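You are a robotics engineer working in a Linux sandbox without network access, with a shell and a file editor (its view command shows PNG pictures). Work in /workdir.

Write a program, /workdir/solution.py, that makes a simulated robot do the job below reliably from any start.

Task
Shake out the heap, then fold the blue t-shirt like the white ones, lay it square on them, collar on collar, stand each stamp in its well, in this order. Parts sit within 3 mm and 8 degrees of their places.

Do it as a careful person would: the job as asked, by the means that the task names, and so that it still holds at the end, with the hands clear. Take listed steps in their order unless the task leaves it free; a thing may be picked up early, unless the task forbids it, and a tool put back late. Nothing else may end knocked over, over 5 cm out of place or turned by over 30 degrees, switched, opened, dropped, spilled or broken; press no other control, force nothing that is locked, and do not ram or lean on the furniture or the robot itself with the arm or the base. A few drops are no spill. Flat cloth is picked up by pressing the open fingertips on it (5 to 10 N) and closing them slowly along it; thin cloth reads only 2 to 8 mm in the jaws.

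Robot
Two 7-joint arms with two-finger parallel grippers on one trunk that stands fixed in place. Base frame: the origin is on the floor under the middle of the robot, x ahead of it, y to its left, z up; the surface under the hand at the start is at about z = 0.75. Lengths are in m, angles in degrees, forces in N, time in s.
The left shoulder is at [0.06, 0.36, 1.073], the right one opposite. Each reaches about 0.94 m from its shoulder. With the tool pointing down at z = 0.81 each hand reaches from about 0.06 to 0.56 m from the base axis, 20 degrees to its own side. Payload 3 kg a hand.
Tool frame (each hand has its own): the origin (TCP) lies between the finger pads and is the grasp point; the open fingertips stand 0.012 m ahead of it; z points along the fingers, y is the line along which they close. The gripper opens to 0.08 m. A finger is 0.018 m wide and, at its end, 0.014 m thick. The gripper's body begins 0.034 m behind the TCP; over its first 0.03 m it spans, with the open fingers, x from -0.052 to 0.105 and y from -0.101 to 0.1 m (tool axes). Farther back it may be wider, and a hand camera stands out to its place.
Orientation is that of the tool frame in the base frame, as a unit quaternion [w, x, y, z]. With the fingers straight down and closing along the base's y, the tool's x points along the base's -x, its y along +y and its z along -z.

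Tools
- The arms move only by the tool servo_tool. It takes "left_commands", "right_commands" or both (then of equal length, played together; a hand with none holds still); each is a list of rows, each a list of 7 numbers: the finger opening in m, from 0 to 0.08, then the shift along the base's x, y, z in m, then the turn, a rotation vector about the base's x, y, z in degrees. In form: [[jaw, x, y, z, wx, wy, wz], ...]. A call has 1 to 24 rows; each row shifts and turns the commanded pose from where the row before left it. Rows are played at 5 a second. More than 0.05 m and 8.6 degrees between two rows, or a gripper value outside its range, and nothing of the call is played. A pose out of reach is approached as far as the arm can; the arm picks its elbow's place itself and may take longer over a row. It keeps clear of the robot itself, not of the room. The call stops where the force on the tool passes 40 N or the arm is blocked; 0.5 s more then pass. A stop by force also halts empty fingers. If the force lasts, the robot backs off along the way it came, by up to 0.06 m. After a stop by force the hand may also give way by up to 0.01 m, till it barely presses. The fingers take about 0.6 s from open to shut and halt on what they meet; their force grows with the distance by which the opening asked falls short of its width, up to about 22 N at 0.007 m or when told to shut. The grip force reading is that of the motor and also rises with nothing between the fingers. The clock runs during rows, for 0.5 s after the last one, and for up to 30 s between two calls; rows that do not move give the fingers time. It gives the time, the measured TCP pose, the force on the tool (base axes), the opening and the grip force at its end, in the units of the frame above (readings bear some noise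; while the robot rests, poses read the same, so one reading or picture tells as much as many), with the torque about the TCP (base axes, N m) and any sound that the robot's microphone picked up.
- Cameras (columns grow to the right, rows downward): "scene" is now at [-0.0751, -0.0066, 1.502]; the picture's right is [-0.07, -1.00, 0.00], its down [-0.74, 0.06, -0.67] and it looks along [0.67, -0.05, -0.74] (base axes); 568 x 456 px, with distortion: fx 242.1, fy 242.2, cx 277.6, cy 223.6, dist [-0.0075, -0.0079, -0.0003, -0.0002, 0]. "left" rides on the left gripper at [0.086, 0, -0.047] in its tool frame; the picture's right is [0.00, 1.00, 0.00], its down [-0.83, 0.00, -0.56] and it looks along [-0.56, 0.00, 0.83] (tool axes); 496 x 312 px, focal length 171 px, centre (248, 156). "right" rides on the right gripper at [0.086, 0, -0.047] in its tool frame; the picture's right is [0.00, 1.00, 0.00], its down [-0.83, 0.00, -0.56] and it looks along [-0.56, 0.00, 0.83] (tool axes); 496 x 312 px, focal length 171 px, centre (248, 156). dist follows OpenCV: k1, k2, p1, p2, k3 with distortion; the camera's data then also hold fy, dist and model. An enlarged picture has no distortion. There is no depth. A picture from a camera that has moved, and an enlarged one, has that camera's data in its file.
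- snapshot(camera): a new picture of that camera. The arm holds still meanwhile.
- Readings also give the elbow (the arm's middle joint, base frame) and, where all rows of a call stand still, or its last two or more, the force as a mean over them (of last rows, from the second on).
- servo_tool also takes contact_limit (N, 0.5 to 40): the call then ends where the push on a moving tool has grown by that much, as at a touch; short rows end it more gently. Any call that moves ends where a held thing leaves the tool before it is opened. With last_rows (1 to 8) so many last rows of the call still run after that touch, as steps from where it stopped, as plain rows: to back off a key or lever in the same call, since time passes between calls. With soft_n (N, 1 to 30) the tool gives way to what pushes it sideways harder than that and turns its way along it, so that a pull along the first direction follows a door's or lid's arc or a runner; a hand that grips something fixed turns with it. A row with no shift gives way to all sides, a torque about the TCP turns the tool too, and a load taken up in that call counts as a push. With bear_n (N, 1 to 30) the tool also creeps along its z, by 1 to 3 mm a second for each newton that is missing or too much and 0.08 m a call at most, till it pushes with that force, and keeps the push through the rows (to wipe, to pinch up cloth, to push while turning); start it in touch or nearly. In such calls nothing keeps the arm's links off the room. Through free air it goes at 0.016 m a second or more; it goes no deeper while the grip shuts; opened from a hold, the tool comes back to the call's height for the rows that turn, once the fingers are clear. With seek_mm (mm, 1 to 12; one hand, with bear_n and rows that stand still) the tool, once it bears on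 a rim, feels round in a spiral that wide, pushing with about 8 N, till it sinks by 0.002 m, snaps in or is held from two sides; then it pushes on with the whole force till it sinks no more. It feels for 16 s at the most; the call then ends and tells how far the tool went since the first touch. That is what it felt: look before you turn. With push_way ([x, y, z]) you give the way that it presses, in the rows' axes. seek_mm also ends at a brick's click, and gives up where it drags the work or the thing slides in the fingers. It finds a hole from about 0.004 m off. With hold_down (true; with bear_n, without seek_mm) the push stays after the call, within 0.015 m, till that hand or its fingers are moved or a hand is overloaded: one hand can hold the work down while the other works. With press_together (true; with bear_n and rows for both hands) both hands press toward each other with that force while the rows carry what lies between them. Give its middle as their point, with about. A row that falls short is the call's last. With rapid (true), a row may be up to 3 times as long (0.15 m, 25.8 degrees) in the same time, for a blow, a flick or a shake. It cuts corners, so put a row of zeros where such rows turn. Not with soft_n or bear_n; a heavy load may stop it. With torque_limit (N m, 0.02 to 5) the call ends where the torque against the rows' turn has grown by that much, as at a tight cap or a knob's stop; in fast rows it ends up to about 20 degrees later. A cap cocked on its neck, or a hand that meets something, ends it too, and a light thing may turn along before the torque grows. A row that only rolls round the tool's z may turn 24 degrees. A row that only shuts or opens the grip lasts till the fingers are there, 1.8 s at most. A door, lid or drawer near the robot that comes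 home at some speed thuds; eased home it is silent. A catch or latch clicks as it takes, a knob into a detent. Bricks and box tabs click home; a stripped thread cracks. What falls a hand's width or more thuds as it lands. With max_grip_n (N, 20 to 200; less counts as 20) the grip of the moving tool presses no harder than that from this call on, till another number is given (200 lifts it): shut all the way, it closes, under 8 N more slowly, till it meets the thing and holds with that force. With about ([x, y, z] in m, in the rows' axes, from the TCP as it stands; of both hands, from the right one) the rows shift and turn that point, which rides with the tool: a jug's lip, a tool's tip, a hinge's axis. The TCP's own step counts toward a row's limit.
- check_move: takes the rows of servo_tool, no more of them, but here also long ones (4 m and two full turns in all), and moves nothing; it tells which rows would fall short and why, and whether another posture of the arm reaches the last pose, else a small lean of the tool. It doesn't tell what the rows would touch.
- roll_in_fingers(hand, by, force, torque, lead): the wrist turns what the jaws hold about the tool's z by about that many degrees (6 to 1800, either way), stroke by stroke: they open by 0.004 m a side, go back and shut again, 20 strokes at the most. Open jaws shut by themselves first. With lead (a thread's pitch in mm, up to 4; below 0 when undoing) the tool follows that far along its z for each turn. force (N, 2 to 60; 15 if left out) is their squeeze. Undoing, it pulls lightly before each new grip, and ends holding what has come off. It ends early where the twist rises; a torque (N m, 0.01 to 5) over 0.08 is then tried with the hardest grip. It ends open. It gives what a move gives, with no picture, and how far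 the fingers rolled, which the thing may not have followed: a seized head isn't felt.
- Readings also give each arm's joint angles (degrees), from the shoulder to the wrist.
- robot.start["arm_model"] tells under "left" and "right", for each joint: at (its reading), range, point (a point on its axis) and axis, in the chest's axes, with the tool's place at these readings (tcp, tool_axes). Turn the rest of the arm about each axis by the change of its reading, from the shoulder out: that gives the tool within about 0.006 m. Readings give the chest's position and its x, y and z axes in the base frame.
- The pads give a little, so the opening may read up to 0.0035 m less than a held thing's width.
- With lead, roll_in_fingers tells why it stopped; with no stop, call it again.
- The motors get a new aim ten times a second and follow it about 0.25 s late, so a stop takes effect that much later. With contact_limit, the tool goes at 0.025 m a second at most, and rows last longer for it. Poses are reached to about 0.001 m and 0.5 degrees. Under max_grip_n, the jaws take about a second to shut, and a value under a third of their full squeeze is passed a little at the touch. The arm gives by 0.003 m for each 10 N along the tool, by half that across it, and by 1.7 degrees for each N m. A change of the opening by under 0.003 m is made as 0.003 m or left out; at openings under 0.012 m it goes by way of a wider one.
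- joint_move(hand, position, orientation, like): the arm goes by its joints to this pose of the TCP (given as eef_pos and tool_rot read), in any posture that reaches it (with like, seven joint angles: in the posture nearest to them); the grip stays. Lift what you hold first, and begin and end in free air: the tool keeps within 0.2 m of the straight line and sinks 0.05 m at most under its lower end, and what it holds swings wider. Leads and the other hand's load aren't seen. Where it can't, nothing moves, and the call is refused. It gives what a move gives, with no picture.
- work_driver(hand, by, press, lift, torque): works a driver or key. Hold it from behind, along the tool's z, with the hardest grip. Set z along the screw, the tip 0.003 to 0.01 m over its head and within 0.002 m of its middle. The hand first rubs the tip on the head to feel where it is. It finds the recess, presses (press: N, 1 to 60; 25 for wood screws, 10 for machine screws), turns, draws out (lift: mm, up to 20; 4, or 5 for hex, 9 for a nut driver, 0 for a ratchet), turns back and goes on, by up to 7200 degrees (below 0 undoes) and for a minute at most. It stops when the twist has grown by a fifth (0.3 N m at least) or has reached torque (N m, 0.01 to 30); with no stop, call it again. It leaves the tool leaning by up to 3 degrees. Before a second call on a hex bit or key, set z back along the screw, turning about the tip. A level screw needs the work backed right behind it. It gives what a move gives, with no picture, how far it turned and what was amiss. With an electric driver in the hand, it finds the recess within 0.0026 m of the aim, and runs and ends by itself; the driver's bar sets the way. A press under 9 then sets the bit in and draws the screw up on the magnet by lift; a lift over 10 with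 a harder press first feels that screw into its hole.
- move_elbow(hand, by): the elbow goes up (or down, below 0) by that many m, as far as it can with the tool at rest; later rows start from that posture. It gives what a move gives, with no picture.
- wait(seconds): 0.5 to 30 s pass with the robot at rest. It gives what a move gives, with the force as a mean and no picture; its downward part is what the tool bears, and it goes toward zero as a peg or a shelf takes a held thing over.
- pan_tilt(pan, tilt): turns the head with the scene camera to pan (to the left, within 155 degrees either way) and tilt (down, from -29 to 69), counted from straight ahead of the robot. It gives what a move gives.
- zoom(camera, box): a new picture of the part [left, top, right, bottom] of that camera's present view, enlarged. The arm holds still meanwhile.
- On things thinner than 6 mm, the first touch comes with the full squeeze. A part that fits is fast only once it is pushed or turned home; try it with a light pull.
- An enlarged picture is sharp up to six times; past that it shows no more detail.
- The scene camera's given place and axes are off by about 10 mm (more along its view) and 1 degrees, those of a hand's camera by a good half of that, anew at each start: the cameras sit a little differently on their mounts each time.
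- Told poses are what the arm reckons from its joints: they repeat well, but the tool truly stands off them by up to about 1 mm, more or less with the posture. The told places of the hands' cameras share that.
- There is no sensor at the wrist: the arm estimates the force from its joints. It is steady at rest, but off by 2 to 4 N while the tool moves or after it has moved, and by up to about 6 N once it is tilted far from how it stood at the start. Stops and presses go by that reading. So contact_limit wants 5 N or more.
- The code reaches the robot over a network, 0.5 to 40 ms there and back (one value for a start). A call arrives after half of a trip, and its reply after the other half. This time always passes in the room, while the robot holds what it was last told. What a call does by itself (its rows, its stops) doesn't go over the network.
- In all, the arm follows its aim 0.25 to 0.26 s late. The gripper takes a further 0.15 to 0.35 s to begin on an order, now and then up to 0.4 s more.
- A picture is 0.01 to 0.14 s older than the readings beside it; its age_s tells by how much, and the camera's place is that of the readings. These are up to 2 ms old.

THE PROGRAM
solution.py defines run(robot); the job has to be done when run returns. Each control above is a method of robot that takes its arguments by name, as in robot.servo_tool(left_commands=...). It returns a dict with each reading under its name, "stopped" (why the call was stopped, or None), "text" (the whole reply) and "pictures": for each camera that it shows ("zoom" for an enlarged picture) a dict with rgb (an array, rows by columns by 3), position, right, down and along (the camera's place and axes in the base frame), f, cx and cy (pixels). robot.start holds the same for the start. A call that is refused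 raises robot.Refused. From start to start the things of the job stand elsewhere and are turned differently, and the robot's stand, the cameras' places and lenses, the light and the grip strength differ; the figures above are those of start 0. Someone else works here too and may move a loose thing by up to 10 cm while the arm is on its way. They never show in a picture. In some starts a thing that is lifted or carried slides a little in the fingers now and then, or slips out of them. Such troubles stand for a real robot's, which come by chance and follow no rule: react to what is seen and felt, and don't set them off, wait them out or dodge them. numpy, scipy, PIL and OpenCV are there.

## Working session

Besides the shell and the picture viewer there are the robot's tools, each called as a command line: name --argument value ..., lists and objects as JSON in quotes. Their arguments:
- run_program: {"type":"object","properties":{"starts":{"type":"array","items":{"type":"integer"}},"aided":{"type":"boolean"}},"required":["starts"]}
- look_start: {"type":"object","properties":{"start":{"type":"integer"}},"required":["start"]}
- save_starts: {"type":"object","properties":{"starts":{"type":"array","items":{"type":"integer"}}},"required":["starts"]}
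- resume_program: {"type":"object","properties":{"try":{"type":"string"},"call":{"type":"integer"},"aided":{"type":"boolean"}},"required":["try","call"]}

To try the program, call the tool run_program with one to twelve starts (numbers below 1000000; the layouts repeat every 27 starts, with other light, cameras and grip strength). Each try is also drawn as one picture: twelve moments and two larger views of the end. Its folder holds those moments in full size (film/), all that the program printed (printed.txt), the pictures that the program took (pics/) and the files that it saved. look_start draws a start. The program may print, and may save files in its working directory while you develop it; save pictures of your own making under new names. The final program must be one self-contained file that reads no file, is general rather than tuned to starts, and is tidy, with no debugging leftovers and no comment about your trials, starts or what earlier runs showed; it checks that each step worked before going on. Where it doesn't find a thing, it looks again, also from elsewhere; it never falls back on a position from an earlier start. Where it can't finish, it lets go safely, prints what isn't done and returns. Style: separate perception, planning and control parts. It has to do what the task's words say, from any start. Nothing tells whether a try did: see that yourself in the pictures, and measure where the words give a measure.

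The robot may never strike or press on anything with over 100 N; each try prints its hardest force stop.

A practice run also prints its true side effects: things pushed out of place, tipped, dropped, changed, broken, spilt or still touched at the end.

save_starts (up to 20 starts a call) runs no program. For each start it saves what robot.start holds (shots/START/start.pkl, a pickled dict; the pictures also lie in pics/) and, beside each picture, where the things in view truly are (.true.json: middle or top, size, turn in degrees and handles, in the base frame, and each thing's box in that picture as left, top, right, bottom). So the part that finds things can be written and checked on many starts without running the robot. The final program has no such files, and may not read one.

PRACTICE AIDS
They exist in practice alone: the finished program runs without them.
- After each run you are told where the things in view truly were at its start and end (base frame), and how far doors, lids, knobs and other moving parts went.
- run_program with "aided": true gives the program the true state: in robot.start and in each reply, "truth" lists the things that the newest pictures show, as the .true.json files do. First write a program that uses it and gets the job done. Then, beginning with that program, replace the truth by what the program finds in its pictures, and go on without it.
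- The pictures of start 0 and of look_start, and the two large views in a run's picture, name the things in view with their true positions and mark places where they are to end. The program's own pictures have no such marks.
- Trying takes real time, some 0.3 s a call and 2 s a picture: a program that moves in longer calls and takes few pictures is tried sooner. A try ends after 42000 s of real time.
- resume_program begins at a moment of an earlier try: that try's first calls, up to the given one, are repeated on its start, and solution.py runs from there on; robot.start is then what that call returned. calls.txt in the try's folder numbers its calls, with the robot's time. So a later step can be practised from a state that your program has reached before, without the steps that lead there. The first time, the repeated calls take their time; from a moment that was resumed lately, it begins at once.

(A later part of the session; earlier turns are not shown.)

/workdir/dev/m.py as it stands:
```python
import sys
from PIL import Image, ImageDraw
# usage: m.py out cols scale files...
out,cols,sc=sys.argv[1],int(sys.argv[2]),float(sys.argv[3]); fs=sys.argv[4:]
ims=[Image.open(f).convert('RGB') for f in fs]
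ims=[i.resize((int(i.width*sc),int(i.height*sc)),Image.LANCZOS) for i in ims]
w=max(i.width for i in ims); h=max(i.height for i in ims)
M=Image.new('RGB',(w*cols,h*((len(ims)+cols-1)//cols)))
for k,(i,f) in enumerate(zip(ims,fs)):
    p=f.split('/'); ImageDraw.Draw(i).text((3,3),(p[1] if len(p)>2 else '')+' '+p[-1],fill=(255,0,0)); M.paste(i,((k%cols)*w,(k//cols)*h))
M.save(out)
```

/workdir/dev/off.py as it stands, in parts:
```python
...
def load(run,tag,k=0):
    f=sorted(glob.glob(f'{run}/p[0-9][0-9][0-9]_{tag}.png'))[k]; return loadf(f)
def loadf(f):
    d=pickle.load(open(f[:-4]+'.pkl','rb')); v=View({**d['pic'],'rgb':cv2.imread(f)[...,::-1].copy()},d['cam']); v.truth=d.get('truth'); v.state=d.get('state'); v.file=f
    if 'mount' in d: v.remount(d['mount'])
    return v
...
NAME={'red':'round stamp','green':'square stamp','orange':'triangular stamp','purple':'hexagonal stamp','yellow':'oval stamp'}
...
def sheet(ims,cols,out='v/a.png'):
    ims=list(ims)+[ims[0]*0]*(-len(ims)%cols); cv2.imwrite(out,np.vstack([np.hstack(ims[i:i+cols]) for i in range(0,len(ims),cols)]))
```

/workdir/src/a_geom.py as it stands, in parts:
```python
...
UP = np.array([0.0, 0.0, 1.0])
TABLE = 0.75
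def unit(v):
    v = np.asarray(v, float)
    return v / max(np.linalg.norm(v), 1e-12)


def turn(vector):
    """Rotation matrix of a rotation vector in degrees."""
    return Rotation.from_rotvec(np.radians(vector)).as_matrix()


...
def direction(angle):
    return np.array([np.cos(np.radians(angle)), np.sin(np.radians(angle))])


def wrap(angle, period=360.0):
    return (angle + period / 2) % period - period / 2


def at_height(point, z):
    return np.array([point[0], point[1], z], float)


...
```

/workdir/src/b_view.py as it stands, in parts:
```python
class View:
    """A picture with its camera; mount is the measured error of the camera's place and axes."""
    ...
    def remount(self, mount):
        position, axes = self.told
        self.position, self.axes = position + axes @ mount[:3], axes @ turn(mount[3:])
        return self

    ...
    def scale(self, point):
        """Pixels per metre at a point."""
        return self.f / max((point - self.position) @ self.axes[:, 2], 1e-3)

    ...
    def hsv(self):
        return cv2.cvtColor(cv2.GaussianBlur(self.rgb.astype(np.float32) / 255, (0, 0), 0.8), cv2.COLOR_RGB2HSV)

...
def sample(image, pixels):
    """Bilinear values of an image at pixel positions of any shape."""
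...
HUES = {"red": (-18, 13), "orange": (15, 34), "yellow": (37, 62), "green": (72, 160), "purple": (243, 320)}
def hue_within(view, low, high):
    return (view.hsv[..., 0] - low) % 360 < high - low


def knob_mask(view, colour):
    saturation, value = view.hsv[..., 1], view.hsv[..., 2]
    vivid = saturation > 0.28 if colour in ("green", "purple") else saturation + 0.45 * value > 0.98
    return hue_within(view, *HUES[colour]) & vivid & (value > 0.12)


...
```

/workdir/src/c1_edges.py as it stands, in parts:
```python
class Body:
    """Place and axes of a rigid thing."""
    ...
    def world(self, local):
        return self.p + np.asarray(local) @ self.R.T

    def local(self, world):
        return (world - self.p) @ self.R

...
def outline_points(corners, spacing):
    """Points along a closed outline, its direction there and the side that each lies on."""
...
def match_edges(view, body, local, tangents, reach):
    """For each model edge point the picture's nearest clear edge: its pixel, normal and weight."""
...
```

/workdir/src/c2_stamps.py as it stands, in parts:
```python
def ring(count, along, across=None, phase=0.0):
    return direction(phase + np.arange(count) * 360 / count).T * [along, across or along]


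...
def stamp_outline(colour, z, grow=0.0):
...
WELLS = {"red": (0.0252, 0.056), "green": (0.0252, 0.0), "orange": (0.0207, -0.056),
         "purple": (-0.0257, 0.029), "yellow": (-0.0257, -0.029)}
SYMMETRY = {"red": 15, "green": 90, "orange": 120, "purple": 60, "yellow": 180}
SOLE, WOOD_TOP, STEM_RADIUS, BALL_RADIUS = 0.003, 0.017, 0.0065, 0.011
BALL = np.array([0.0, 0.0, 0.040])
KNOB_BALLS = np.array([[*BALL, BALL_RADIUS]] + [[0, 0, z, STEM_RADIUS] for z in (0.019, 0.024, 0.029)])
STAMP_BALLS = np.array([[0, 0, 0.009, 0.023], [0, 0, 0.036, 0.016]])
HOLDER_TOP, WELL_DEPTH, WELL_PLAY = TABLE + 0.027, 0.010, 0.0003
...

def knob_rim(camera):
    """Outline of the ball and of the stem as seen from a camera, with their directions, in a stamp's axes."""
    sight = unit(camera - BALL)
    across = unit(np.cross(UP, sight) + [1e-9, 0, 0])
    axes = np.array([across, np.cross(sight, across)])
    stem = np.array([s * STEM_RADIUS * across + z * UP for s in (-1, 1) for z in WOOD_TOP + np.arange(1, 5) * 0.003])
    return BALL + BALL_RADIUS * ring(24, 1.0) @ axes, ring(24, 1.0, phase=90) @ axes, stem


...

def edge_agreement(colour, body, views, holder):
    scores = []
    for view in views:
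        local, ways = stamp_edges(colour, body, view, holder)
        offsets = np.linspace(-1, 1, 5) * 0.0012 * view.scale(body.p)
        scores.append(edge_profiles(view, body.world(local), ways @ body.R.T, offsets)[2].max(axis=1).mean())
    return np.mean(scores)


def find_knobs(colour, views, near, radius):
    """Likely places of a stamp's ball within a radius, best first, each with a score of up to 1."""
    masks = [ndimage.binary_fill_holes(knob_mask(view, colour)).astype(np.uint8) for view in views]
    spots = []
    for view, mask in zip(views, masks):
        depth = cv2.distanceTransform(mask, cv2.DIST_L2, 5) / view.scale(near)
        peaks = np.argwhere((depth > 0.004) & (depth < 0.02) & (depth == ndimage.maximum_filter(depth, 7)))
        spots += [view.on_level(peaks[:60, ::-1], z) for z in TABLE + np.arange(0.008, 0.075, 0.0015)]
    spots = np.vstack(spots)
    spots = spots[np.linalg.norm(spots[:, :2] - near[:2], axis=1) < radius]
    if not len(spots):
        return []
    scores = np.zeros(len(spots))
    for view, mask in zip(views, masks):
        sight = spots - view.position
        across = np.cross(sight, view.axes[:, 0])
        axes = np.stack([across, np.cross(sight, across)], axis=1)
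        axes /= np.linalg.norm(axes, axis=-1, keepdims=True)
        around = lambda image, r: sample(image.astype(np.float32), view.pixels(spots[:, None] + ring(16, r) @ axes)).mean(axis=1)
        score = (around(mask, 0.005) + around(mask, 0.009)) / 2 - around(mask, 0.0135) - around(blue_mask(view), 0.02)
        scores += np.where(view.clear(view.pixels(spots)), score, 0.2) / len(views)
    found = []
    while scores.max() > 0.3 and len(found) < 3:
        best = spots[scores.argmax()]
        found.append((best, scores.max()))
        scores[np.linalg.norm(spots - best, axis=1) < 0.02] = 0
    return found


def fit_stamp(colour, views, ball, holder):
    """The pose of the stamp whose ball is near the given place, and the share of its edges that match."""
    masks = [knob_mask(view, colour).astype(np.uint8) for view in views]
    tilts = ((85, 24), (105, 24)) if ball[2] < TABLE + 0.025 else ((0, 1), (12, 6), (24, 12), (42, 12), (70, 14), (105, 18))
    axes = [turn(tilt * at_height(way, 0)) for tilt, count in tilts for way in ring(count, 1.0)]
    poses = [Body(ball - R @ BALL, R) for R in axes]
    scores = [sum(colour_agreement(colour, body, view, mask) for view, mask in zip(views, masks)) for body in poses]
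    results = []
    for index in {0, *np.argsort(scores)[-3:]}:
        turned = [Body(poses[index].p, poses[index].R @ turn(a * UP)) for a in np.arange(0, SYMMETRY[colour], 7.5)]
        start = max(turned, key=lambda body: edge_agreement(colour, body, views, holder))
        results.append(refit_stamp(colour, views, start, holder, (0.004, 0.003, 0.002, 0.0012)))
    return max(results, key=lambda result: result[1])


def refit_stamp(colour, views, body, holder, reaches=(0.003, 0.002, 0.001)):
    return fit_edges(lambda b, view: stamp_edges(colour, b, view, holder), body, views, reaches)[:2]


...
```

View /workdir/v/a.png

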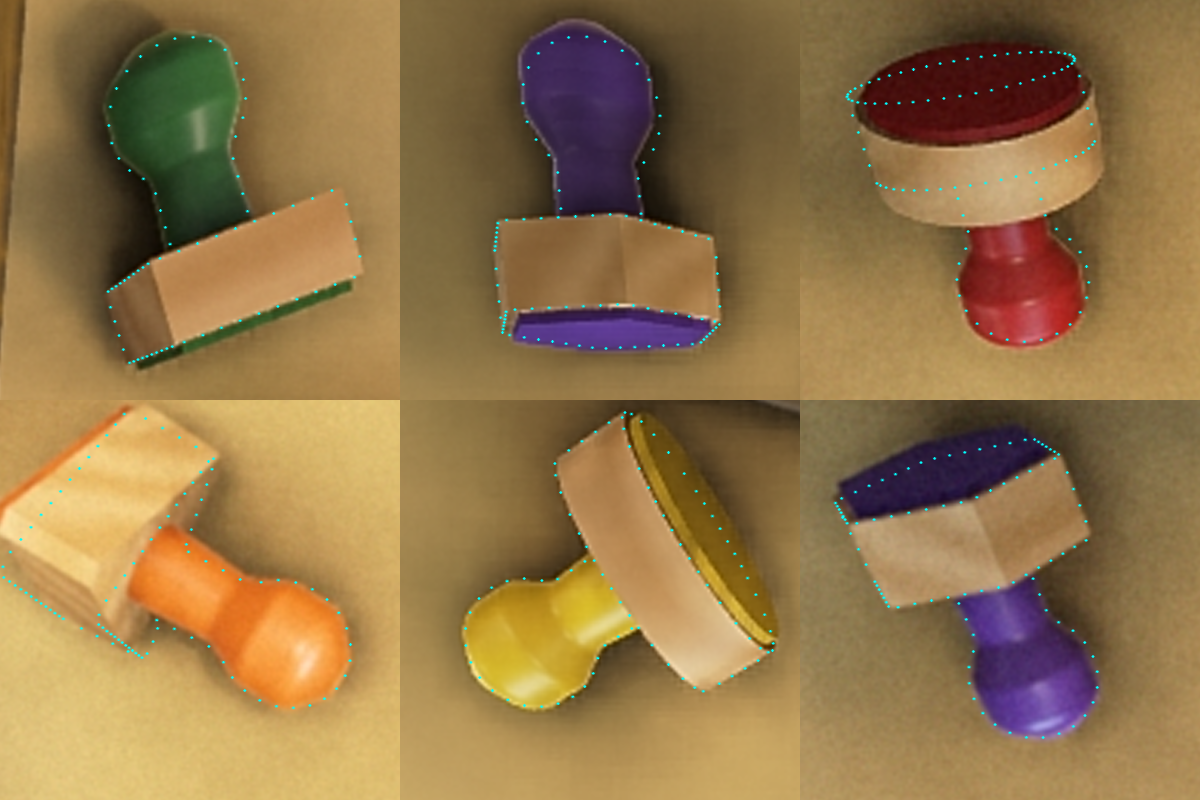

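```bash
cd /workdir && f(){ grep -v settle runs/009_start$1/log.txt | sed 's/| r \[.*//; s/left joints allow.*//; s/; the commanded pose now li//' | cut -c1-200; }; echo 9; f 9 | grep -A7 'take orange' | head -9; echo 7; f 7 | sed -n '9,34p'; echo 17; f 17 | grep -B2 -A2 'take purple' | head -5;  echo 5; f 5 | grep -B6 'ollow' | head -16; echo 4; f 4 | grep -B4 'ollow' | head -12
```

```text
9
222/831   take orange grasp [30.  0. -2.] put [20. -0. -0.] [0.714 0.02  0.811]
225/837     over 0.86 [1.4 0.  3.2]
225/846    !! ['left'] stopped in row 6 (left hand): the held thing left the tool; the commanded pose is now the measured one [array([-0.093,  0.029,  0.06 ])] 
225/846 TROUBLE a hand could not follow its path
234/862   holder [0.6939 0.0759 0.7719] [ 0.1  0.  -0.3] 0.9
264/948 TROUBLE the orange stamp was not found
270/962   holder [0.6938 0.0761 0.7723] [-0.  -0.3 -0.3] 0.9
300/1046 TROUBLE the orange stamp was not found
7
54/208   take red grasp [90.  0. -1.] put [86.  0. -0.] [0.57  0.291 0.79 ]
57/213     over 0.89 [0.5 2.  0.7]
57/224    !! ['left'] stopped in row 6 (left hand): the held thing left the tool; the commanded pose is now the measured one [array([-0.086, -0.149,  0.082])] 
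57/224 TROUBLE a hand could not follow its path
65/244   take red grasp [90.  0. -1.] put [86.  0. -0.] [0.57  0.291 0.79 ]
69/249     over 0.07 [-1.4 -2.4 -5. ]
99/360 TROUBLE the red stamp was not found
102/375   take red grasp [90.  0. -1.] put [86.  0. -0.] [0.57  0.291 0.79 ]
105/381     over 0.06 [-0.2 -1.  -4.1]
136/491 TROUBLE the red stamp was not found
139/502   take purple grasp [75. 45.  0.] put [ 61. -36.  -0.] [0.572 0.295 0.794]
141/508     over 0.25 [-0.  -0.2 -3. ]
145/524   inspect purple [0.5158 0.0054 0.7819] 105 0.65 p67 true err [ 1.5  2.6 11.3] tilt 104
148/533   take purple grasp [75. 45.  0.] put [ 60. -36.   0.] [0.572 0.295 0.794]
150/540     over 0.23 [-0.  -0.8 -2.8]
155/557   inspect purple [0.5157 0.0046 0.7802] 101 0.67 p71 true err [ 1.6  1.3 11.4] tilt 104
158/566   take purple grasp [76. 45.  0.] put [ 90. -36.  -0.] [0.57  0.295 0.794]
160/574     over 0.64 [ 0.1 -1.7  1.4]
160/584    !! ['left'] stopped in row 3 (left hand): the held thing left the tool; the commanded pose is now the measured one [array([-0.064, -0.327,  0.032])] 
160/584 TROUBLE a hand could not follow its path
160/591 CLEARED
168/601   holder [0.6472 0.1273 0.7878] [-0.3  0.1  0.3] 0.77
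197/695 TROUBLE the red stamp was not found
202/710   holder [0.6472 0.1269 0.788 ] [-0.1 -0.1  0.2] 0.79
230/796 TROUBLE the red stamp was not found
236/808   holder [0.6475 0.1271 0.7874] [-0.1 -0.4  0.3] 0.85
17
665/2505   inspect purple [0.4006 0.259  0.7605] 103 0.67 p237 true err [ 1.2  0.8 -9.1] tilt 104
665/2505   local purple [-0.1787  0.1094 -0.0053]
669/2517   take purple grasp [273.  45.   0.] put [270. -36.  -0.] [0.524 0.287 0.794]
673/2529     over 0.35 [ -1.   -1.8 -10.1]
678/2547   holder [0.608  0.1251 0.7682] [ 0.2 -0.1  1.3] 0.87
5
176/624     depth 9.4 [ 1.1 -1.1  1.6]
187/638   holder [0.6953 0.2254 0.7724] [-0.1 -0.3  0.4] 0.74
190/651   inspect green [0.73   0.2228 0.7408] 5 0.63 p84 true err [ 10.8  -4.4 -25.8] tilt 0
190/651   local green [ 0.0093 -0.0029 -0.0318]
190/654   take green grasp [75.  4.  3.] put [75.  0. -0.] [0.72  0.226 0.812]
190/659    !! [] stopped in row 4 (left hand): the force on the tool passed its limit at 73 N (the readings are from after the  [array([ 0.   , -0.001,  0.009])] 
190/659 TROUBLE a hand could not follow its path
--
204/697     over 0.34 [-1.9  0.1 -0.5]
208/710   holder [0.6952 0.2255 0.7727] [0.1 0.1 0.3] 0.82
212/719   inspect green [0.7295 0.2223 0.7426] 5 0.64 p93 true err [  9.3  -4.9 -24. ] tilt 0
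212/719   local green [ 0.009  -0.0034 -0.03  ]
212/722   take green grasp [75.  4.  3.] put [75.  0.  0.] [0.72  0.226 0.812]
212/726    !! [] stopped in row 4 (left hand): the force on the tool passed its limit at 55 N (the readings are from after the  [array([-0.001, -0.001,  0.006])] 
212/726 TROUBLE a hand could not follow its path
4
454/1459   local green [-0.1386  0.0894 -0.0188]
454/1464   take green grasp [90.  1. -2.] put [69.  0. -0.] [0.669 0.276 0.804]
456/1469     over 0.78 [ 1.2 -1.   1.6]
456/1479    !! ['left'] stopped in row 1 (left hand): the force on the tool passed its limit at 56 N (the readings are from after the  [array([-0.135,  0.086, -0.037])] 
456/1479 TROUBLE a hand could not follow its path
--
660/2299   local purple [-0.0685 -0.0454 -0.0184]
660/2304   take purple grasp [90.  1. -1.] put [110.  -0.  -0.] [0.619 0.305 0.803]
663/2308     over 0.78 [ 0.8 -1.4 -0.2]
663/2316    !! ['left'] stopped in row 2 (left hand): the force on the tool passed its limit at 58 N (the readings are from after the  [array([-0.069, -0.045, -0.036])] 
663/2316 TROUBLE a hand could not follow its path
```

```bash
cd /workdir && ls runs/009_start9/film; awk '$0 ~ /22[0-9]\.[0-9]|23[0-4]\.[0-9]/' runs/009_start9/calls.txt | cut -c1-220 | head -20; ls runs/009_start9/*.png | sed -n '92,104p' | xargs -n1 basename | tr '\n' ' '; python - <<'E'
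import pickle,glob
last=None
for f in sorted(glob.glob('/workdir/runs/009_start9/p*.pkl')):
    d=pickle.load(open(f,'rb')); t=d['truth'].get('triangular stamp')
    if t!=last: print(f[-28:],d['state']['time_s'],t and (t['centre'],t['tilt'])); last=t
E
```

```text
00_0s.png
01_19s.png
02_41s.png
03_76s.png
04_102s.png
05_127s.png
06_159s.png
07_198s.png
08_247s.png
09_342s.png
10_425s.png
11_514s.png
295 220.3 s servo_tool
296 220.4 s zoom
297 220.5 s check_move
298 221.8 s servo_tool
299 221.8 s zoom
300 223.3 s check_move
301 225.1 s servo_tool
302 225.1 s zoom
303 226.5 s servo_tool
304 228.7 s servo_tool
305 230.0 s servo_tool
306 230.9 s servo_tool
307 231.0 s check_move
308 232.1 s servo_tool
309 232.2 s zoom
310 232.3 s check_move
311 233.6 s servo_tool
312 233.6 s zoom
313 233.8 s check_move
p091_find_holder.png p092_inspect_stamp.png p093_inspect_stamp.png p094_take.png p095_find_holder.png p096_find_holder.png p097_inspect_stamp.png p098_inspect_stamp.png p099_find_stamp.png p100_find_stamp.png p101_find_stamp.png p102_find_stamp.png p103_find_stamp.png s/009_start9/p001_search.pkl 2.4 ([0.55, 0.075, 0.784], 0)
_start9/p095_find_holder.pkl 232.1 ([0.55, -0.676, 0.026], 0)
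```

```bash
cd /workdir && python dev/m.py v/a.png 2 1 runs/009_start9/p094_take.png runs/009_start9/p095_find_holder.png runs/009_start9/film/07_198s.png runs/009_start9/film/08_247s.png; python -c "
import cv2;print(cv2.imread('v/a.png').shape)"
```

```text
(800, 1280, 3)
```

View /workdir/v/a.png

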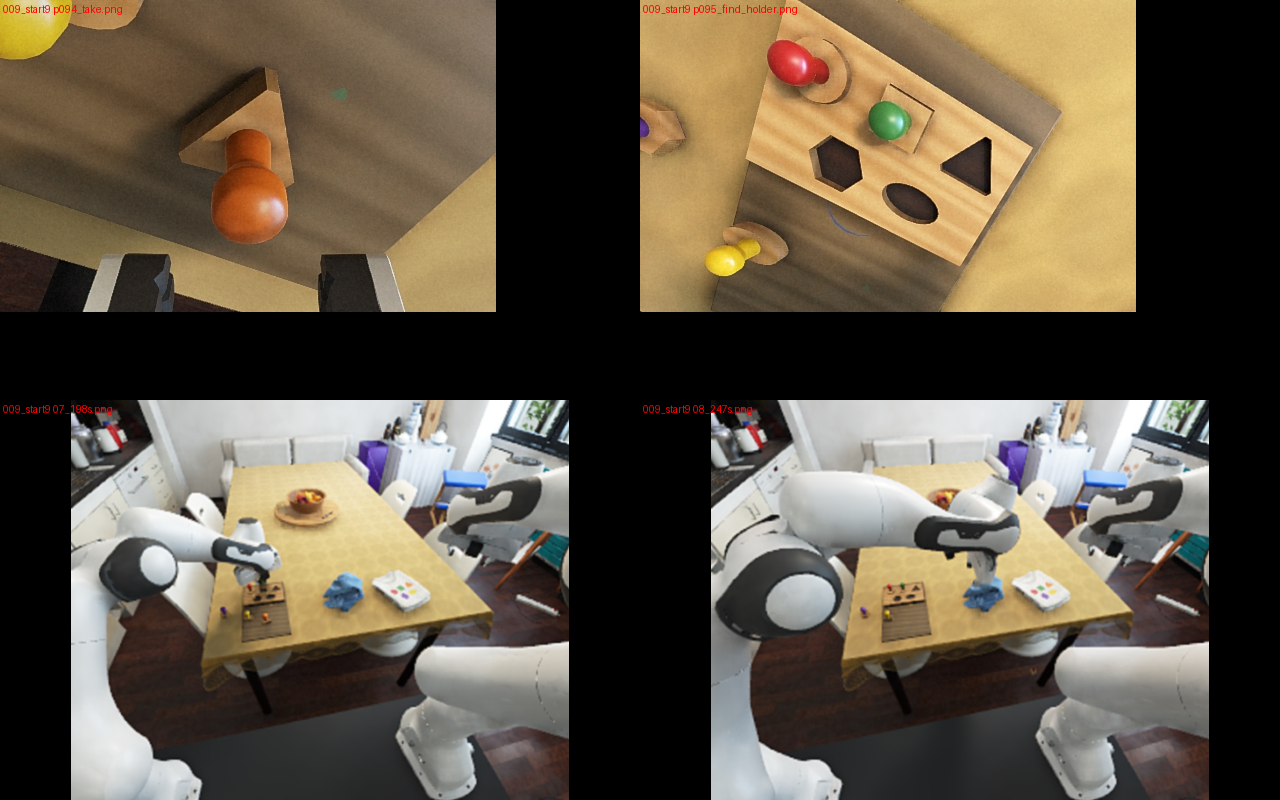

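```bash
cd /workdir
python - <<'E'
import re
s=open('src/c2_stamps.py').read()
old=s[s.index('SOLE, WOOD_TOP, STEM'):s.index('STAMP_BALLS =')]
s=s.replace(old,'''SOLE, WOOD_TOP, SOLE_INSET = 0.0025, 0.017, 0.0018
HEAD = np.array([0.0, 0.0, 0.040])
KNOB = np.array([[0.0075, WOOD_TOP], [0.006, 0.030], [0.0105, 0.036], [0.011, 0.042], [0.0075, 0.0485], [0.0, 0.051]])
''')
old=s[s.index('def knob_rim'):s.index('def edge_agreement')]
s=s.replace(old,'''def knob_rings(profile):
    return np.vstack([np.c_[ring(36, radius), np.full(36, z)] for radius, z in profile])


def silhouette(points, body, view):
    """Those of a convex part's points that make its outline in a view, and their pixels."""
    pixels = view.pixels(body.world(points)).astype(np.float32)
    hull = cv2.convexHull(pixels, returnPoints=False)[:, 0]
    return points[hull], pixels[hull]


def stamp_parts(colour):
    """The convex parts of a stamp from its foot upward: sole, wooden block, stem and head."""
    sole, wood = (np.vstack([stamp_outline(colour, z, grow) for z in heights])
                  for grow, heights in ((-SOLE_INSET, (0.0, SOLE)), (0.0, (SOLE, WOOD_TOP))))
    return sole, wood, knob_rings(KNOB[:2]), knob_rings(KNOB[1:])


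PARTS = {colour: stamp_parts(colour) for colour in WELLS}


def stamp_edges(colour, body, view, holder):
    """The visible edges of a stamp: points and directions in its own axes."""
    def uncovered(points, *covers):
        pixels = view.pixels(body.world(points))
        return np.array([all(cv2.pointPolygonTest(cover, tuple(pixel), True) < -0.0006 * view.scale(body.p)
                             for _, cover in covers) for pixel in pixels], bool)

    camera = body.local(view.position)
    sole, block, stem, head = (silhouette(part, body, view) for part in PARTS[colour])
    corners = stamp_outline(colour, 0.0)
    facing = np.sum((camera - corners) * np.cross(np.roll(corners, -1, axis=0) - corners, UP), axis=1) > 0
    rim, along, side = outline_points(corners, 0.003)
    parts = [(rim[seen] + z * UP, along[seen]) for z, seen in
             ((WOOD_TOP, facing[side] | (camera[2] > WOOD_TOP)), (SOLE, facing[side]))]
    posts = corners[facing != np.roll(facing, 1)]
    parts += [(posts + z * UP, np.tile(UP, (len(posts), 1))) for z in np.linspace(SOLE, WOOD_TOP, 6)[1:-1]]
    if camera[2] < 0:
        parts.append(outline_points(stamp_outline(colour, 0.0, -SOLE_INSET), 0.004)[:2])
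    wood, wood_ways = map(np.vstack, zip(*parts))
    sunk = np.all(np.abs(holder.local(body.world(wood)) + 0.01 * UP) < [0.054, 0.086, 0.011], axis=1)
    seen = ~sunk & (uncovered(wood, stem, head) | (camera[2] < WOOD_TOP))
    edges = [(wood[seen], wood_ways[seen])]
    in_front = [block] if camera[2] < WOOD_TOP else []
    for part, other in ((head, stem), (stem, head)):
        points, ways, _ = outline_points(part[0], 0.002)
        seen = uncovered(points, other, *in_front)
        edges.append((points[seen], ways[seen]))
    return map(np.vstack, zip(*edges))


def colour_agreement(colour, body, views, masks):
    """How well the coloured parts of a stamp in this pose cover the masks, in square centimetres."""
    total = 0.0
    for view, mask in zip(views, masks):
        canvas = np.zeros(mask.shape, np.uint8)
        layers = list(zip(PARTS[colour], (1, 0, 1, 1)))
        for part, coloured in layers if body.local(view.position)[2] > WOOD_TOP / 2 else layers[::-1]:
            corners = np.round(16 * silhouette(part, body, view)[1].clip(-2000, 2000)).astype(np.int32)
            cv2.fillConvexPoly(canvas, corners, coloured, shift=4)
        total += (2 * np.count_nonzero(canvas & mask) - np.count_nonzero(canvas)) * (100 / view.scale(body.p)) ** 2
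    return total / len(views)


''')
s=s.replace('BALL)','HEAD)').replace('@ BALL,','@ HEAD,')
open('src/c2_stamps.py','w').write(s)
E
sed -i 's/\bBALL\b/HEAD/g' src/*.py
cat > dev/pairs.py <<'E'
exec(open('dev/off.py').read())
M=pickle.load(open('dev/mounts009.pkl','rb'))
def pairs(starts=(0,9,10,14,17,21,24,25,5,7)):
    """unique (start,colour,truth,views) of inspect pairs"""
    for s in starts:
        fs=sorted(glob.glob(f'runs/009_start{s}/p*_inspect_stamp.png')); seen=set()
        for a,b in zip(fs[::2],fs[1::2]):
            d=pickle.load(open(b[:-4]+'.pkl','rb')); v=View({**d['pic'],'rgb':np.zeros((312,496,3),np.uint8)},'left',M[s][:6])
            dist={c:np.linalg.norm(v.pixels(np.array(d['truth'][n]['centre']))-[248,156]) for c,n in NAME.items() if n in d['truth']}
            c=min(dist,key=dist.get); t=d['truth'][NAME[c]]; key=(c,str(t))
            if dist[c]>100 or key in seen: continue
            seen.add(key); h=d['truth']['stamp holder']; off=np.r_[M[s][6:8],0]
            yield s,c,{**t,'centre':np.array(t['centre'])+off},Body(at_height(h['centre'],.777)+off,turn((h['yaw']+90)*UP)),[loadf(f).remount(M[s][:6]) for f in (a,b)]
def err(c,b,t):
    offs=[[0,0,.0255]] if c!='orange' else [[*(0.0052*direction(a)),.0255] for a in (0,120,240)]
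    return min((b.world(o)-t['centre'] for o in offs),key=np.linalg.norm)*1000
E
cat > dev/g4.py <<'E'
exec(open('dev/pairs.py').read())
acc=0;n=0;ims=[]
Z,Rr=np.meshgrid(np.arange(.056,-.004,-.0001),np.arange(-.025,.025,.0001),indexing='ij')
for s,c,t,H,vs in pairs():
    if t['tilt']<80: continue
    f=[fit_stamp(c,vs,ball,H) for ball,_ in find_knobs(c,vs,t['centre'],0.05)]
    if not f: continue
    b,sh=max(f,key=lambda r:r[1]); print(s,c,round(sh,2),err(c,b,t).round(1),round(b.tilt),t['tilt'])
    if sh<.78: continue
    for v in vs:
        cam=b.local(v.position)
        if abs(unit(cam-HEAD)[2])>.25: continue
        ac=unit(np.cross(UP,cam)); P=Rr[...,None]*ac+Z[...,None]*UP
        im=sample(v.rgb.astype(np.float32),v.pixels(b.world(P)))[...,::-1].astype(np.uint8).copy()
        for sg in(-1,1): cv2.polylines(im,[np.round(np.c_[(sg*KNOB[:,0]+.025)/.0001,(.056-KNOB[:,1])/.0001]).astype(np.int32)],False,(255,255,0),1)
        for z in (0,SOLE,WOOD_TOP): cv2.line(im,(0,int((.056-z)/.0001)),(500,int((.056-z)/.0001)),(255,255,0),1)
        ims.append(im[:,60:440])
sheet(ims[:4],4)
E
python dev/g4.py
```

```text
Traceback (most recent call last):
  File "/workdir/dev/g4.py", line 6, in <module>
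    f=[fit_stamp(c,vs,ball,H) for ball,_ in find_knobs(c,vs,t['centre'],0.05)]
       ~~~~~~~~~^^^^^^^^^^^^^
  File "src/c2_stamps.py", line 156, in fit_stamp
    scores = [sum(colour_agreement(colour, body, view, mask) for view, mask in zip(views, masks)) for body in poses]
              ~~~^^^^^^^^^^^^^^^^^^^^^^^^^^^^^^^^^^^^^^^^^^^^^^^^^^^^^^^^^^^^^^^^^^^^^^^^^^^^^^^^
  File "src/c2_stamps.py", line 156, in <genexpr>
    scores = [sum(colour_agreement(colour, body, view, mask) for view, mask in zip(views, masks)) for body in poses]
                  ~~~~~~~~~~~~~~~~^^^^^^^^^^^^^^^^^^^^^^^^^^
  File "src/c2_stamps.py", line 102, in colour_agreement
    for view, mask in zip(views, masks):
                      ~~~^^^^^^^^^^^^^^
TypeError: 'View' object is not iterable
```

View /workdir/v/a.png

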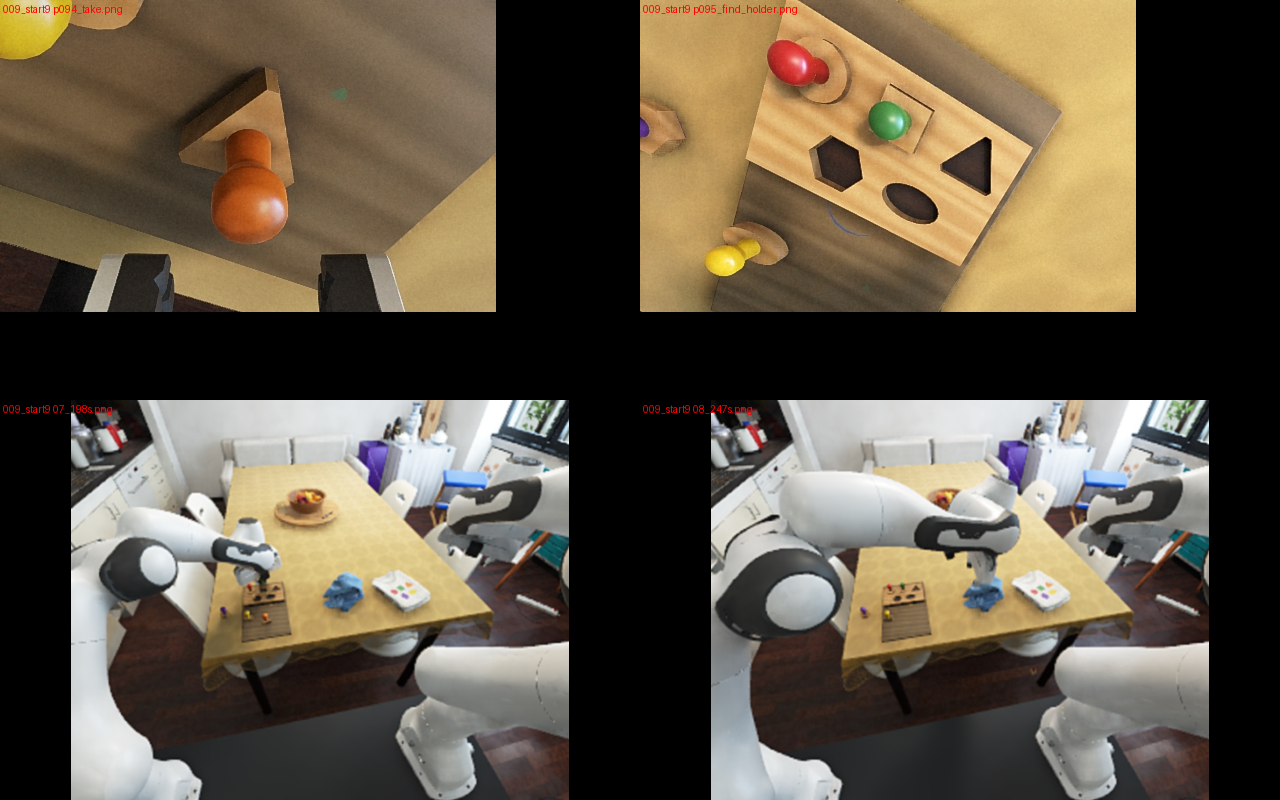

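```bash
cd /workdir && python - <<'E'
s=open('src/c2_stamps.py').read()
old=s[s.index('def fit_stamp'):s.index('def refit_stamp')]
s=s.replace(old,'''def about_head(head, R):
    return Body(head - R @ HEAD, R)


def climb(score, body, tipping):
    """Shifts a stamp, and tips it if allowed, for as long as its score rises."""
    best = score(body)
    for step in (2.0, 2.0, 2.0, 1.0, 1.0, 0.5, 0.5):
        for change in np.diag([0.001, 0.001, 0.002, 4.0, 4.0, 0.0])[:5 if tipping else 3] * step:
            for way in (change, -change):
                moved = about_head(body.world(HEAD) + way[:3], body.R @ turn(way[3:]))
                if (value := score(moved)) > best:
                    body, best = moved, value
                    break
    return body


def fit_stamp(colour, views, heads, holder):
    """The pose of the stamp whose head is near one of the given places, and the share of its edges that match."""
    masks = [knob_mask(view, colour) for view in views]
    cover = lambda body: colour_agreement(colour, body, views, masks)
    tipped = [about_head(head, turn(tilt * at_height(way, 0))) for head in heads
              for tilt, count in ((20, 8), (45, 10), (75, 12), (102, 18)) for way in ring(count, 1.0)]
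    tipped = [body for body in tipped if TABLE - 0.015 < lowest(colour, body) < HOLDER_TOP + 0.01]
    starts = [climb(cover, max((about_head(head, np.eye(3)) for head in heads), key=cover), False)]
    starts += [climb(cover, body, True) for body in sorted(tipped, key=cover)[-3:]]
    results = []
    for start in starts:
        turned = [Body(start.p, start.R @ turn(angle * UP)) for angle in np.arange(0, SYMMETRY[colour], 7.5)]
        start = max(turned, key=lambda body: edge_agreement(colour, body, views, holder))
        body, share = refit_stamp(colour, views, start, holder, (0.003, 0.003, 0.002, 0.001))
        results.append((body, share * (TABLE - 0.004 < lowest(colour, body) < HOLDER_TOP + 0.006)))
    return max(results, key=lambda result: result[1])


def lowest(colour, body):
    return body.world(np.vstack(PARTS[colour]))[:, 2].min()


''')
s=s.replace("masks = [ndimage.binary_fill_holes(knob_mask(view, colour)).astype(np.uint8) for view in views]","masks = [knob_mask(view, colour) for view in views]")
open('src/c2_stamps.py','w').write(s)
s=open('src/b_view.py').read()
s=s.replace("return hue_within(view, *HUES[colour]) & vivid & (value > 0.12)","return ndimage.binary_fill_holes(hue_within(view, *HUES[colour]) & vivid & (value > 0.12)).astype(np.uint8)")
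open('src/b_view.py','w').write(s)
s=open('dev/g4.py').read()
s=s.replace("f=[fit_stamp(c,vs,ball,H) for ball,_ in find_knobs(c,vs,t['centre'],0.05)]","hs=[ball for ball,_ in find_knobs(c,vs,t['centre'],0.05)]; f=hs and [fit_stamp(c,vs,hs,H)]").replace("if not f: continue","if not f: print(s,c,'none'); continue")
open('dev/g4.py','w').write(s)
E
time python dev/g4.py
```

```text
0 purple 0.78 [0.2 0.2 0.5] 102 104
9 red 0.0 [ -0.3 -12.9 -17.8] 7 106
10 red 0.0 [ -1.  -14.7 -19.4] 2 106
14 orange 0.81 [0.1 0.1 1.1] 96 96
14 yellow 0.83 [ 0.4 -1.  -0.1] 98 101
17 green 0.81 [-0.1 -0.2  1.3] 100 102
17 purple 0.75 [ 0.6 -0.5  0.7] 102 104
17 yellow 0.89 [0.1 0.4 0.3] 94 96
24 green 0.82 [ 0.1 -1.   0.7] 101 102
24 yellow 0.84 [ 0.3 -0.2 -0. ] 93 96
25 yellow 0.71 [ 0.7 -0.4 -0.8] 93 96
5 red 0.62 [ 0.4 -0.8 -1.3] 105 106
7 purple 0.68 [ 0.6 -0.2  0.7] 103 104
7 yellow 0.8 [0.  0.3 0.8] 94 96
7 purple 0.82 [0.7 0.3 1.3] 102 104
7 yellow 0.83 [ 0.1 -0.2 -0. ] 95 96
real	0m12.025s
user	0m11.704s
sys	0m0.363s
```

View /workdir/v/a.png

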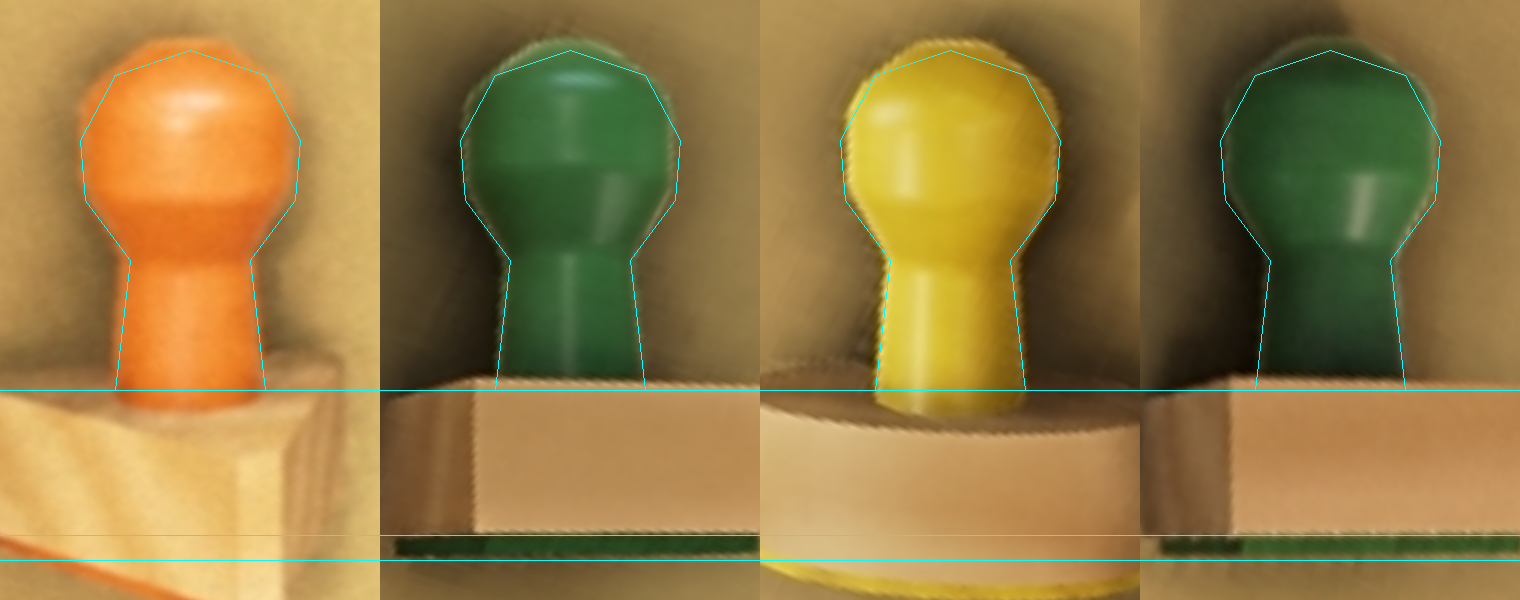

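```bash
cd /workdir && sed -i 's/^KNOB = .*/KNOB = np.array([[0.0075, WOOD_TOP], [0.0065, 0.0305], [0.0103, 0.0375], [0.0108, 0.044], [0.008, 0.0485], [0.0035, 0.051]])/; s/^SOLE, WOOD_TOP, SOLE_INSET = .*/SOLE, WOOD_TOP, SOLE_INSET = 0.002, 0.0165, 0.0015/; s/^HEAD = .*/HEAD = np.array([0.0, 0.0, 0.041])/' src/c2_stamps.py && cat > dev/g5.py <<'E'
exec(open('dev/pairs.py').read())
D=[]
for s,c,t,H,vs in pairs():
    hs=[ball for ball,_ in find_knobs(c,vs,t['centre'],0.05)]
    if not hs: print(s,c,'none',t['tilt']); continue
    b,sh=fit_stamp(c,vs,hs,H); e=err(c,b,t)
    if sh<.7 or np.abs(e).max()>2 or abs(b.tilt-t['tilt'])>3: print(s,c,round(sh,2),e.round(1),round(b.tilt),t['tilt'],vs[0].file[-23:-19])
    else: D.append([c,b,H,vs,t['tilt']])
print(len(D)); D=[d for d in D if d[4]>50]+[d for d in D if d[4]<50][::4]
def setp(x):
    global SOLE,WOOD_TOP,SOLE_INSET,KNOB,PARTS
    SOLE,WOOD_TOP,SOLE_INSET=x[:3]; KNOB=np.array([[x[3],WOOD_TOP],x[4:6],x[6:8],x[8:10],x[10:12],[x[12],0.051]]); PARTS={c:stamp_parts(c) for c in WELLS}
def cost(x):
    setp(x); r=[]
    for c,b,H,vs,_ in D:
        for v in vs:
            l,w=stamp_edges(c,b,v,H); f,n,wt=match_edges(v,b,l,w,0.0012); m=np.sum((v.pixels(b.world(l))-f)*n,1)/v.scale(b.p)
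            r.append(np.sum(wt*np.log1p((m/.0003)**2))/wt.sum())
    return np.mean(r)
x=np.r_[SOLE,WOOD_TOP,SOLE_INSET,KNOB[0,0],KNOB[1:5].ravel(),KNOB[5,0]]
for st in (.0004,.0004,.0003,.0002,.0002,.0002,.0001,.0001,.0001):
    setp(x)
    for d in D: d[1]=refit_stamp(d[0],d[3],d[1],d[2],(0.0012,))[0]
    best=cost(x)
    for i in range(len(x)):
        for sg in (1,-1):
            y=x.copy(); y[i]+=sg*st; v=cost(y)
            if v<best: x,best=y,v; break
    print((x*1000).round(1),round(best,3))
E
time python dev/g5.py
```

```text
0 red 0.68 [ 0.9 -0.1 -1.5] 1 0 /p01
0 red none 0
9 red 0.0 [  0.9 -14.  -20.1] 6 106 /p01
9 red 0.0 [ 2.2 -1.3 -6.1] 2 0 /p04
10 red 0.0 [  0.2 -14.8 -21.2] 3 106 /p01
10 red 0.63 [ 1.9 -0.8 -4.2] 1 0 /p05
10 red 0.4 [  7.9  -0.3 -11.5] 3 0 /p07
10 red none 11
10 red 0.41 [  8.7   0.3 -13.3] 3 0 /p11
10 red 0.43 [  8.5  -2.7 -17.2] 6 0 /p13
14 red 0.67 [-1.9 -0.1 -3.6] 1 0 /p05
14 orange 0.0 [  0.4  -5.  -26.6] 4 19 /p14
14 orange 0.0 [ -0.3  -6.6 -28.7] 7 21 /p17
17 red 0.0 [  9.9  -3.3 -16.1] 1 0 /p02
17 red 0.52 [  7.5  -1.7 -14.3] 8 0 /p06
17 red 0.41 [  8.3   2.2 -15. ] 5 0 /p09
21 red 0.0 [ 3.  -1.9 -7.1] 3 0 /p03
25 red none 0
5 red 0.65 [ 0.6 -0.6 -1.2] 103 106 /p02
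5 green 0.62 [ 0.8 -1.5  0.3] 0 0 /p08
5 green 0.67 [-0.5 -0.9  1.3] 0 0 /p08
5 orange 0.35 [-7.7 20.8 -4.1] 59 0 /p11
5 green 0.64 [ 0.7 -1.   1.6] 1 0 /p12
5 purple 0.66 [ 0.7 -1.3  0.9] 2 0 /p38
7 green 0.94 [ 0.7 -0.5  2.1] 0 0 /p01
122
[ 2.  16.5  1.5  7.5  6.9 30.1 10.3 37.5 10.8 44.   8.  48.5  3.9] 0.595
[ 2.  16.5  1.5  7.5  6.5 29.7 10.3 37.1 10.8 44.   8.  48.5  3.9] 0.592
[ 2.  16.5  1.8  7.5  6.5 29.7 10.3 37.1 10.8 44.   8.  48.2  4.2] 0.588
[ 2.  16.3  1.8  7.5  6.7 29.9 10.3 37.1 10.6 44.2  8.2 48.   4.2] 0.556
[ 2.  16.3  1.8  7.5  6.7 29.9 10.3 37.1 10.6 44.2  8.4 47.8  4. ] 0.525
[ 2.  16.3  1.6  7.5  6.7 29.9 10.3 37.1 10.6 44.2  8.6 47.6  4. ] 0.524
[ 2.  16.3  1.6  7.4  6.7 30.  10.3 37.1 10.5 44.3  8.7 47.6  4.1] 0.509
[ 2.  16.2  1.6  7.4  6.7 30.  10.3 37.1 10.5 44.4  8.8 47.5  4. ] 0.495
[ 1.9 16.2  1.6  7.4  6.7 30.  10.3 37.1 10.5 44.4  8.9 47.4  4.1] 0.492
real	2m13.792s
user	2m12.029s
sys	0m2.028s
```

```bash
cd /workdir && sed -i 's/^KNOB = .*/KNOB = np.array([[0.0075, WOOD_TOP], [0.0067, 0.030], [0.0103, 0.037], [0.0105, 0.0443], [0.009, 0.0473], [0.004, 0.051]])/; s/^SOLE, WOOD_TOP, SOLE_INSET = .*/SOLE, WOOD_TOP, SOLE_INSET = 0.002, 0.016, 0.0016/' src/c2_stamps.py && cat > dev/g6.py <<'E'
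exec(open('dev/pairs.py').read())
ims=[];S={}
for s,c,t,H,vs in pairs((0,4,9,10,14,17,21,24,25,5,7)):
    if t['tilt']<3 and c!='orange' or c=='orange' and t['tilt']==0:
        b=Body(t['centre']-.0255*UP+(0 if c!='orange' else turn(t['yaw']*UP)@[0,-.0052,0]),np.eye(3))
        for v in vs:
            m=np.zeros(v.rgb.shape[:2],np.uint8); cv2.fillConvexPoly(m,silhouette(PARTS[c][3],b,v)[1].astype(np.int32),1); m=cv2.erode(m,np.ones((9,9)))
            h=v.hsv[m>0]; h[:,0]=wrap(h[:,0]) if c=='red' else h[:,0]; S.setdefault((c,s),[]).append(h)
    if c=='red' and (s,vs[0].file[-23:-19]) in ((9,'/p01'),(10,'/p07'),(17,'/p02'),(21,'/p03')) :
        v=vs[0]; im=v.rgb[...,::-1].copy(); cv2.drawContours(im,cv2.findContours(knob_mask(v,c),cv2.RETR_LIST,1)[0],-1,(255,255,0),1); ims.append(im)
sheet(ims,2)
for c in HUES:
    P=np.array([np.percentile(np.vstack(v),[10,50,90],axis=0) for k,v in S.items() if k[0]==c])
    print(c,'H',P[:,0,0].min().round(),P[:,2,0].max().round(),'S10',P[:,0,1].round(2),'V50',P[:,1,2].round(2))
E
python dev/g6.py
```

```text
red H -3.0 5.0 S10 [0.54 0.61 0.57 0.44 0.59 0.58 0.59 0.61 0.58] V50 [0.55 0.58 0.56 0.75 0.52 0.57 0.64 0.49 0.61]
orange H 19.0 38.0 S10 [0.53 0.67 0.68 0.54 0.3  0.61 0.61 0.61 0.62 0.53 0.56] V50 [0.72 0.52 0.65 0.81 0.99 0.82 0.79 0.86 0.73 0.87 0.77]
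yellow H 37.0 59.0 S10 [0.5  0.63 0.61 0.54 0.2  0.63 0.56 0.61 0.59] V50 [0.71 0.58 0.73 0.78 0.98 0.83 0.79 0.78 0.86]
green H 79.0 135.0 S10 [0.36 0.43 0.38 0.39 0.31 0.38 0.38 0.37 0.4  0.49 0.38] V50 [0.38 0.28 0.38 0.42 0.49 0.38 0.38 0.35 0.31 0.4  0.36]
purple H 257.0 313.0 S10 [0.43 0.43 0.43 0.44 0.37 0.41 0.43 0.45 0.43] V50 [0.47 0.31 0.41 0.5  0.57 0.51 0.46 0.43 0.41]
```

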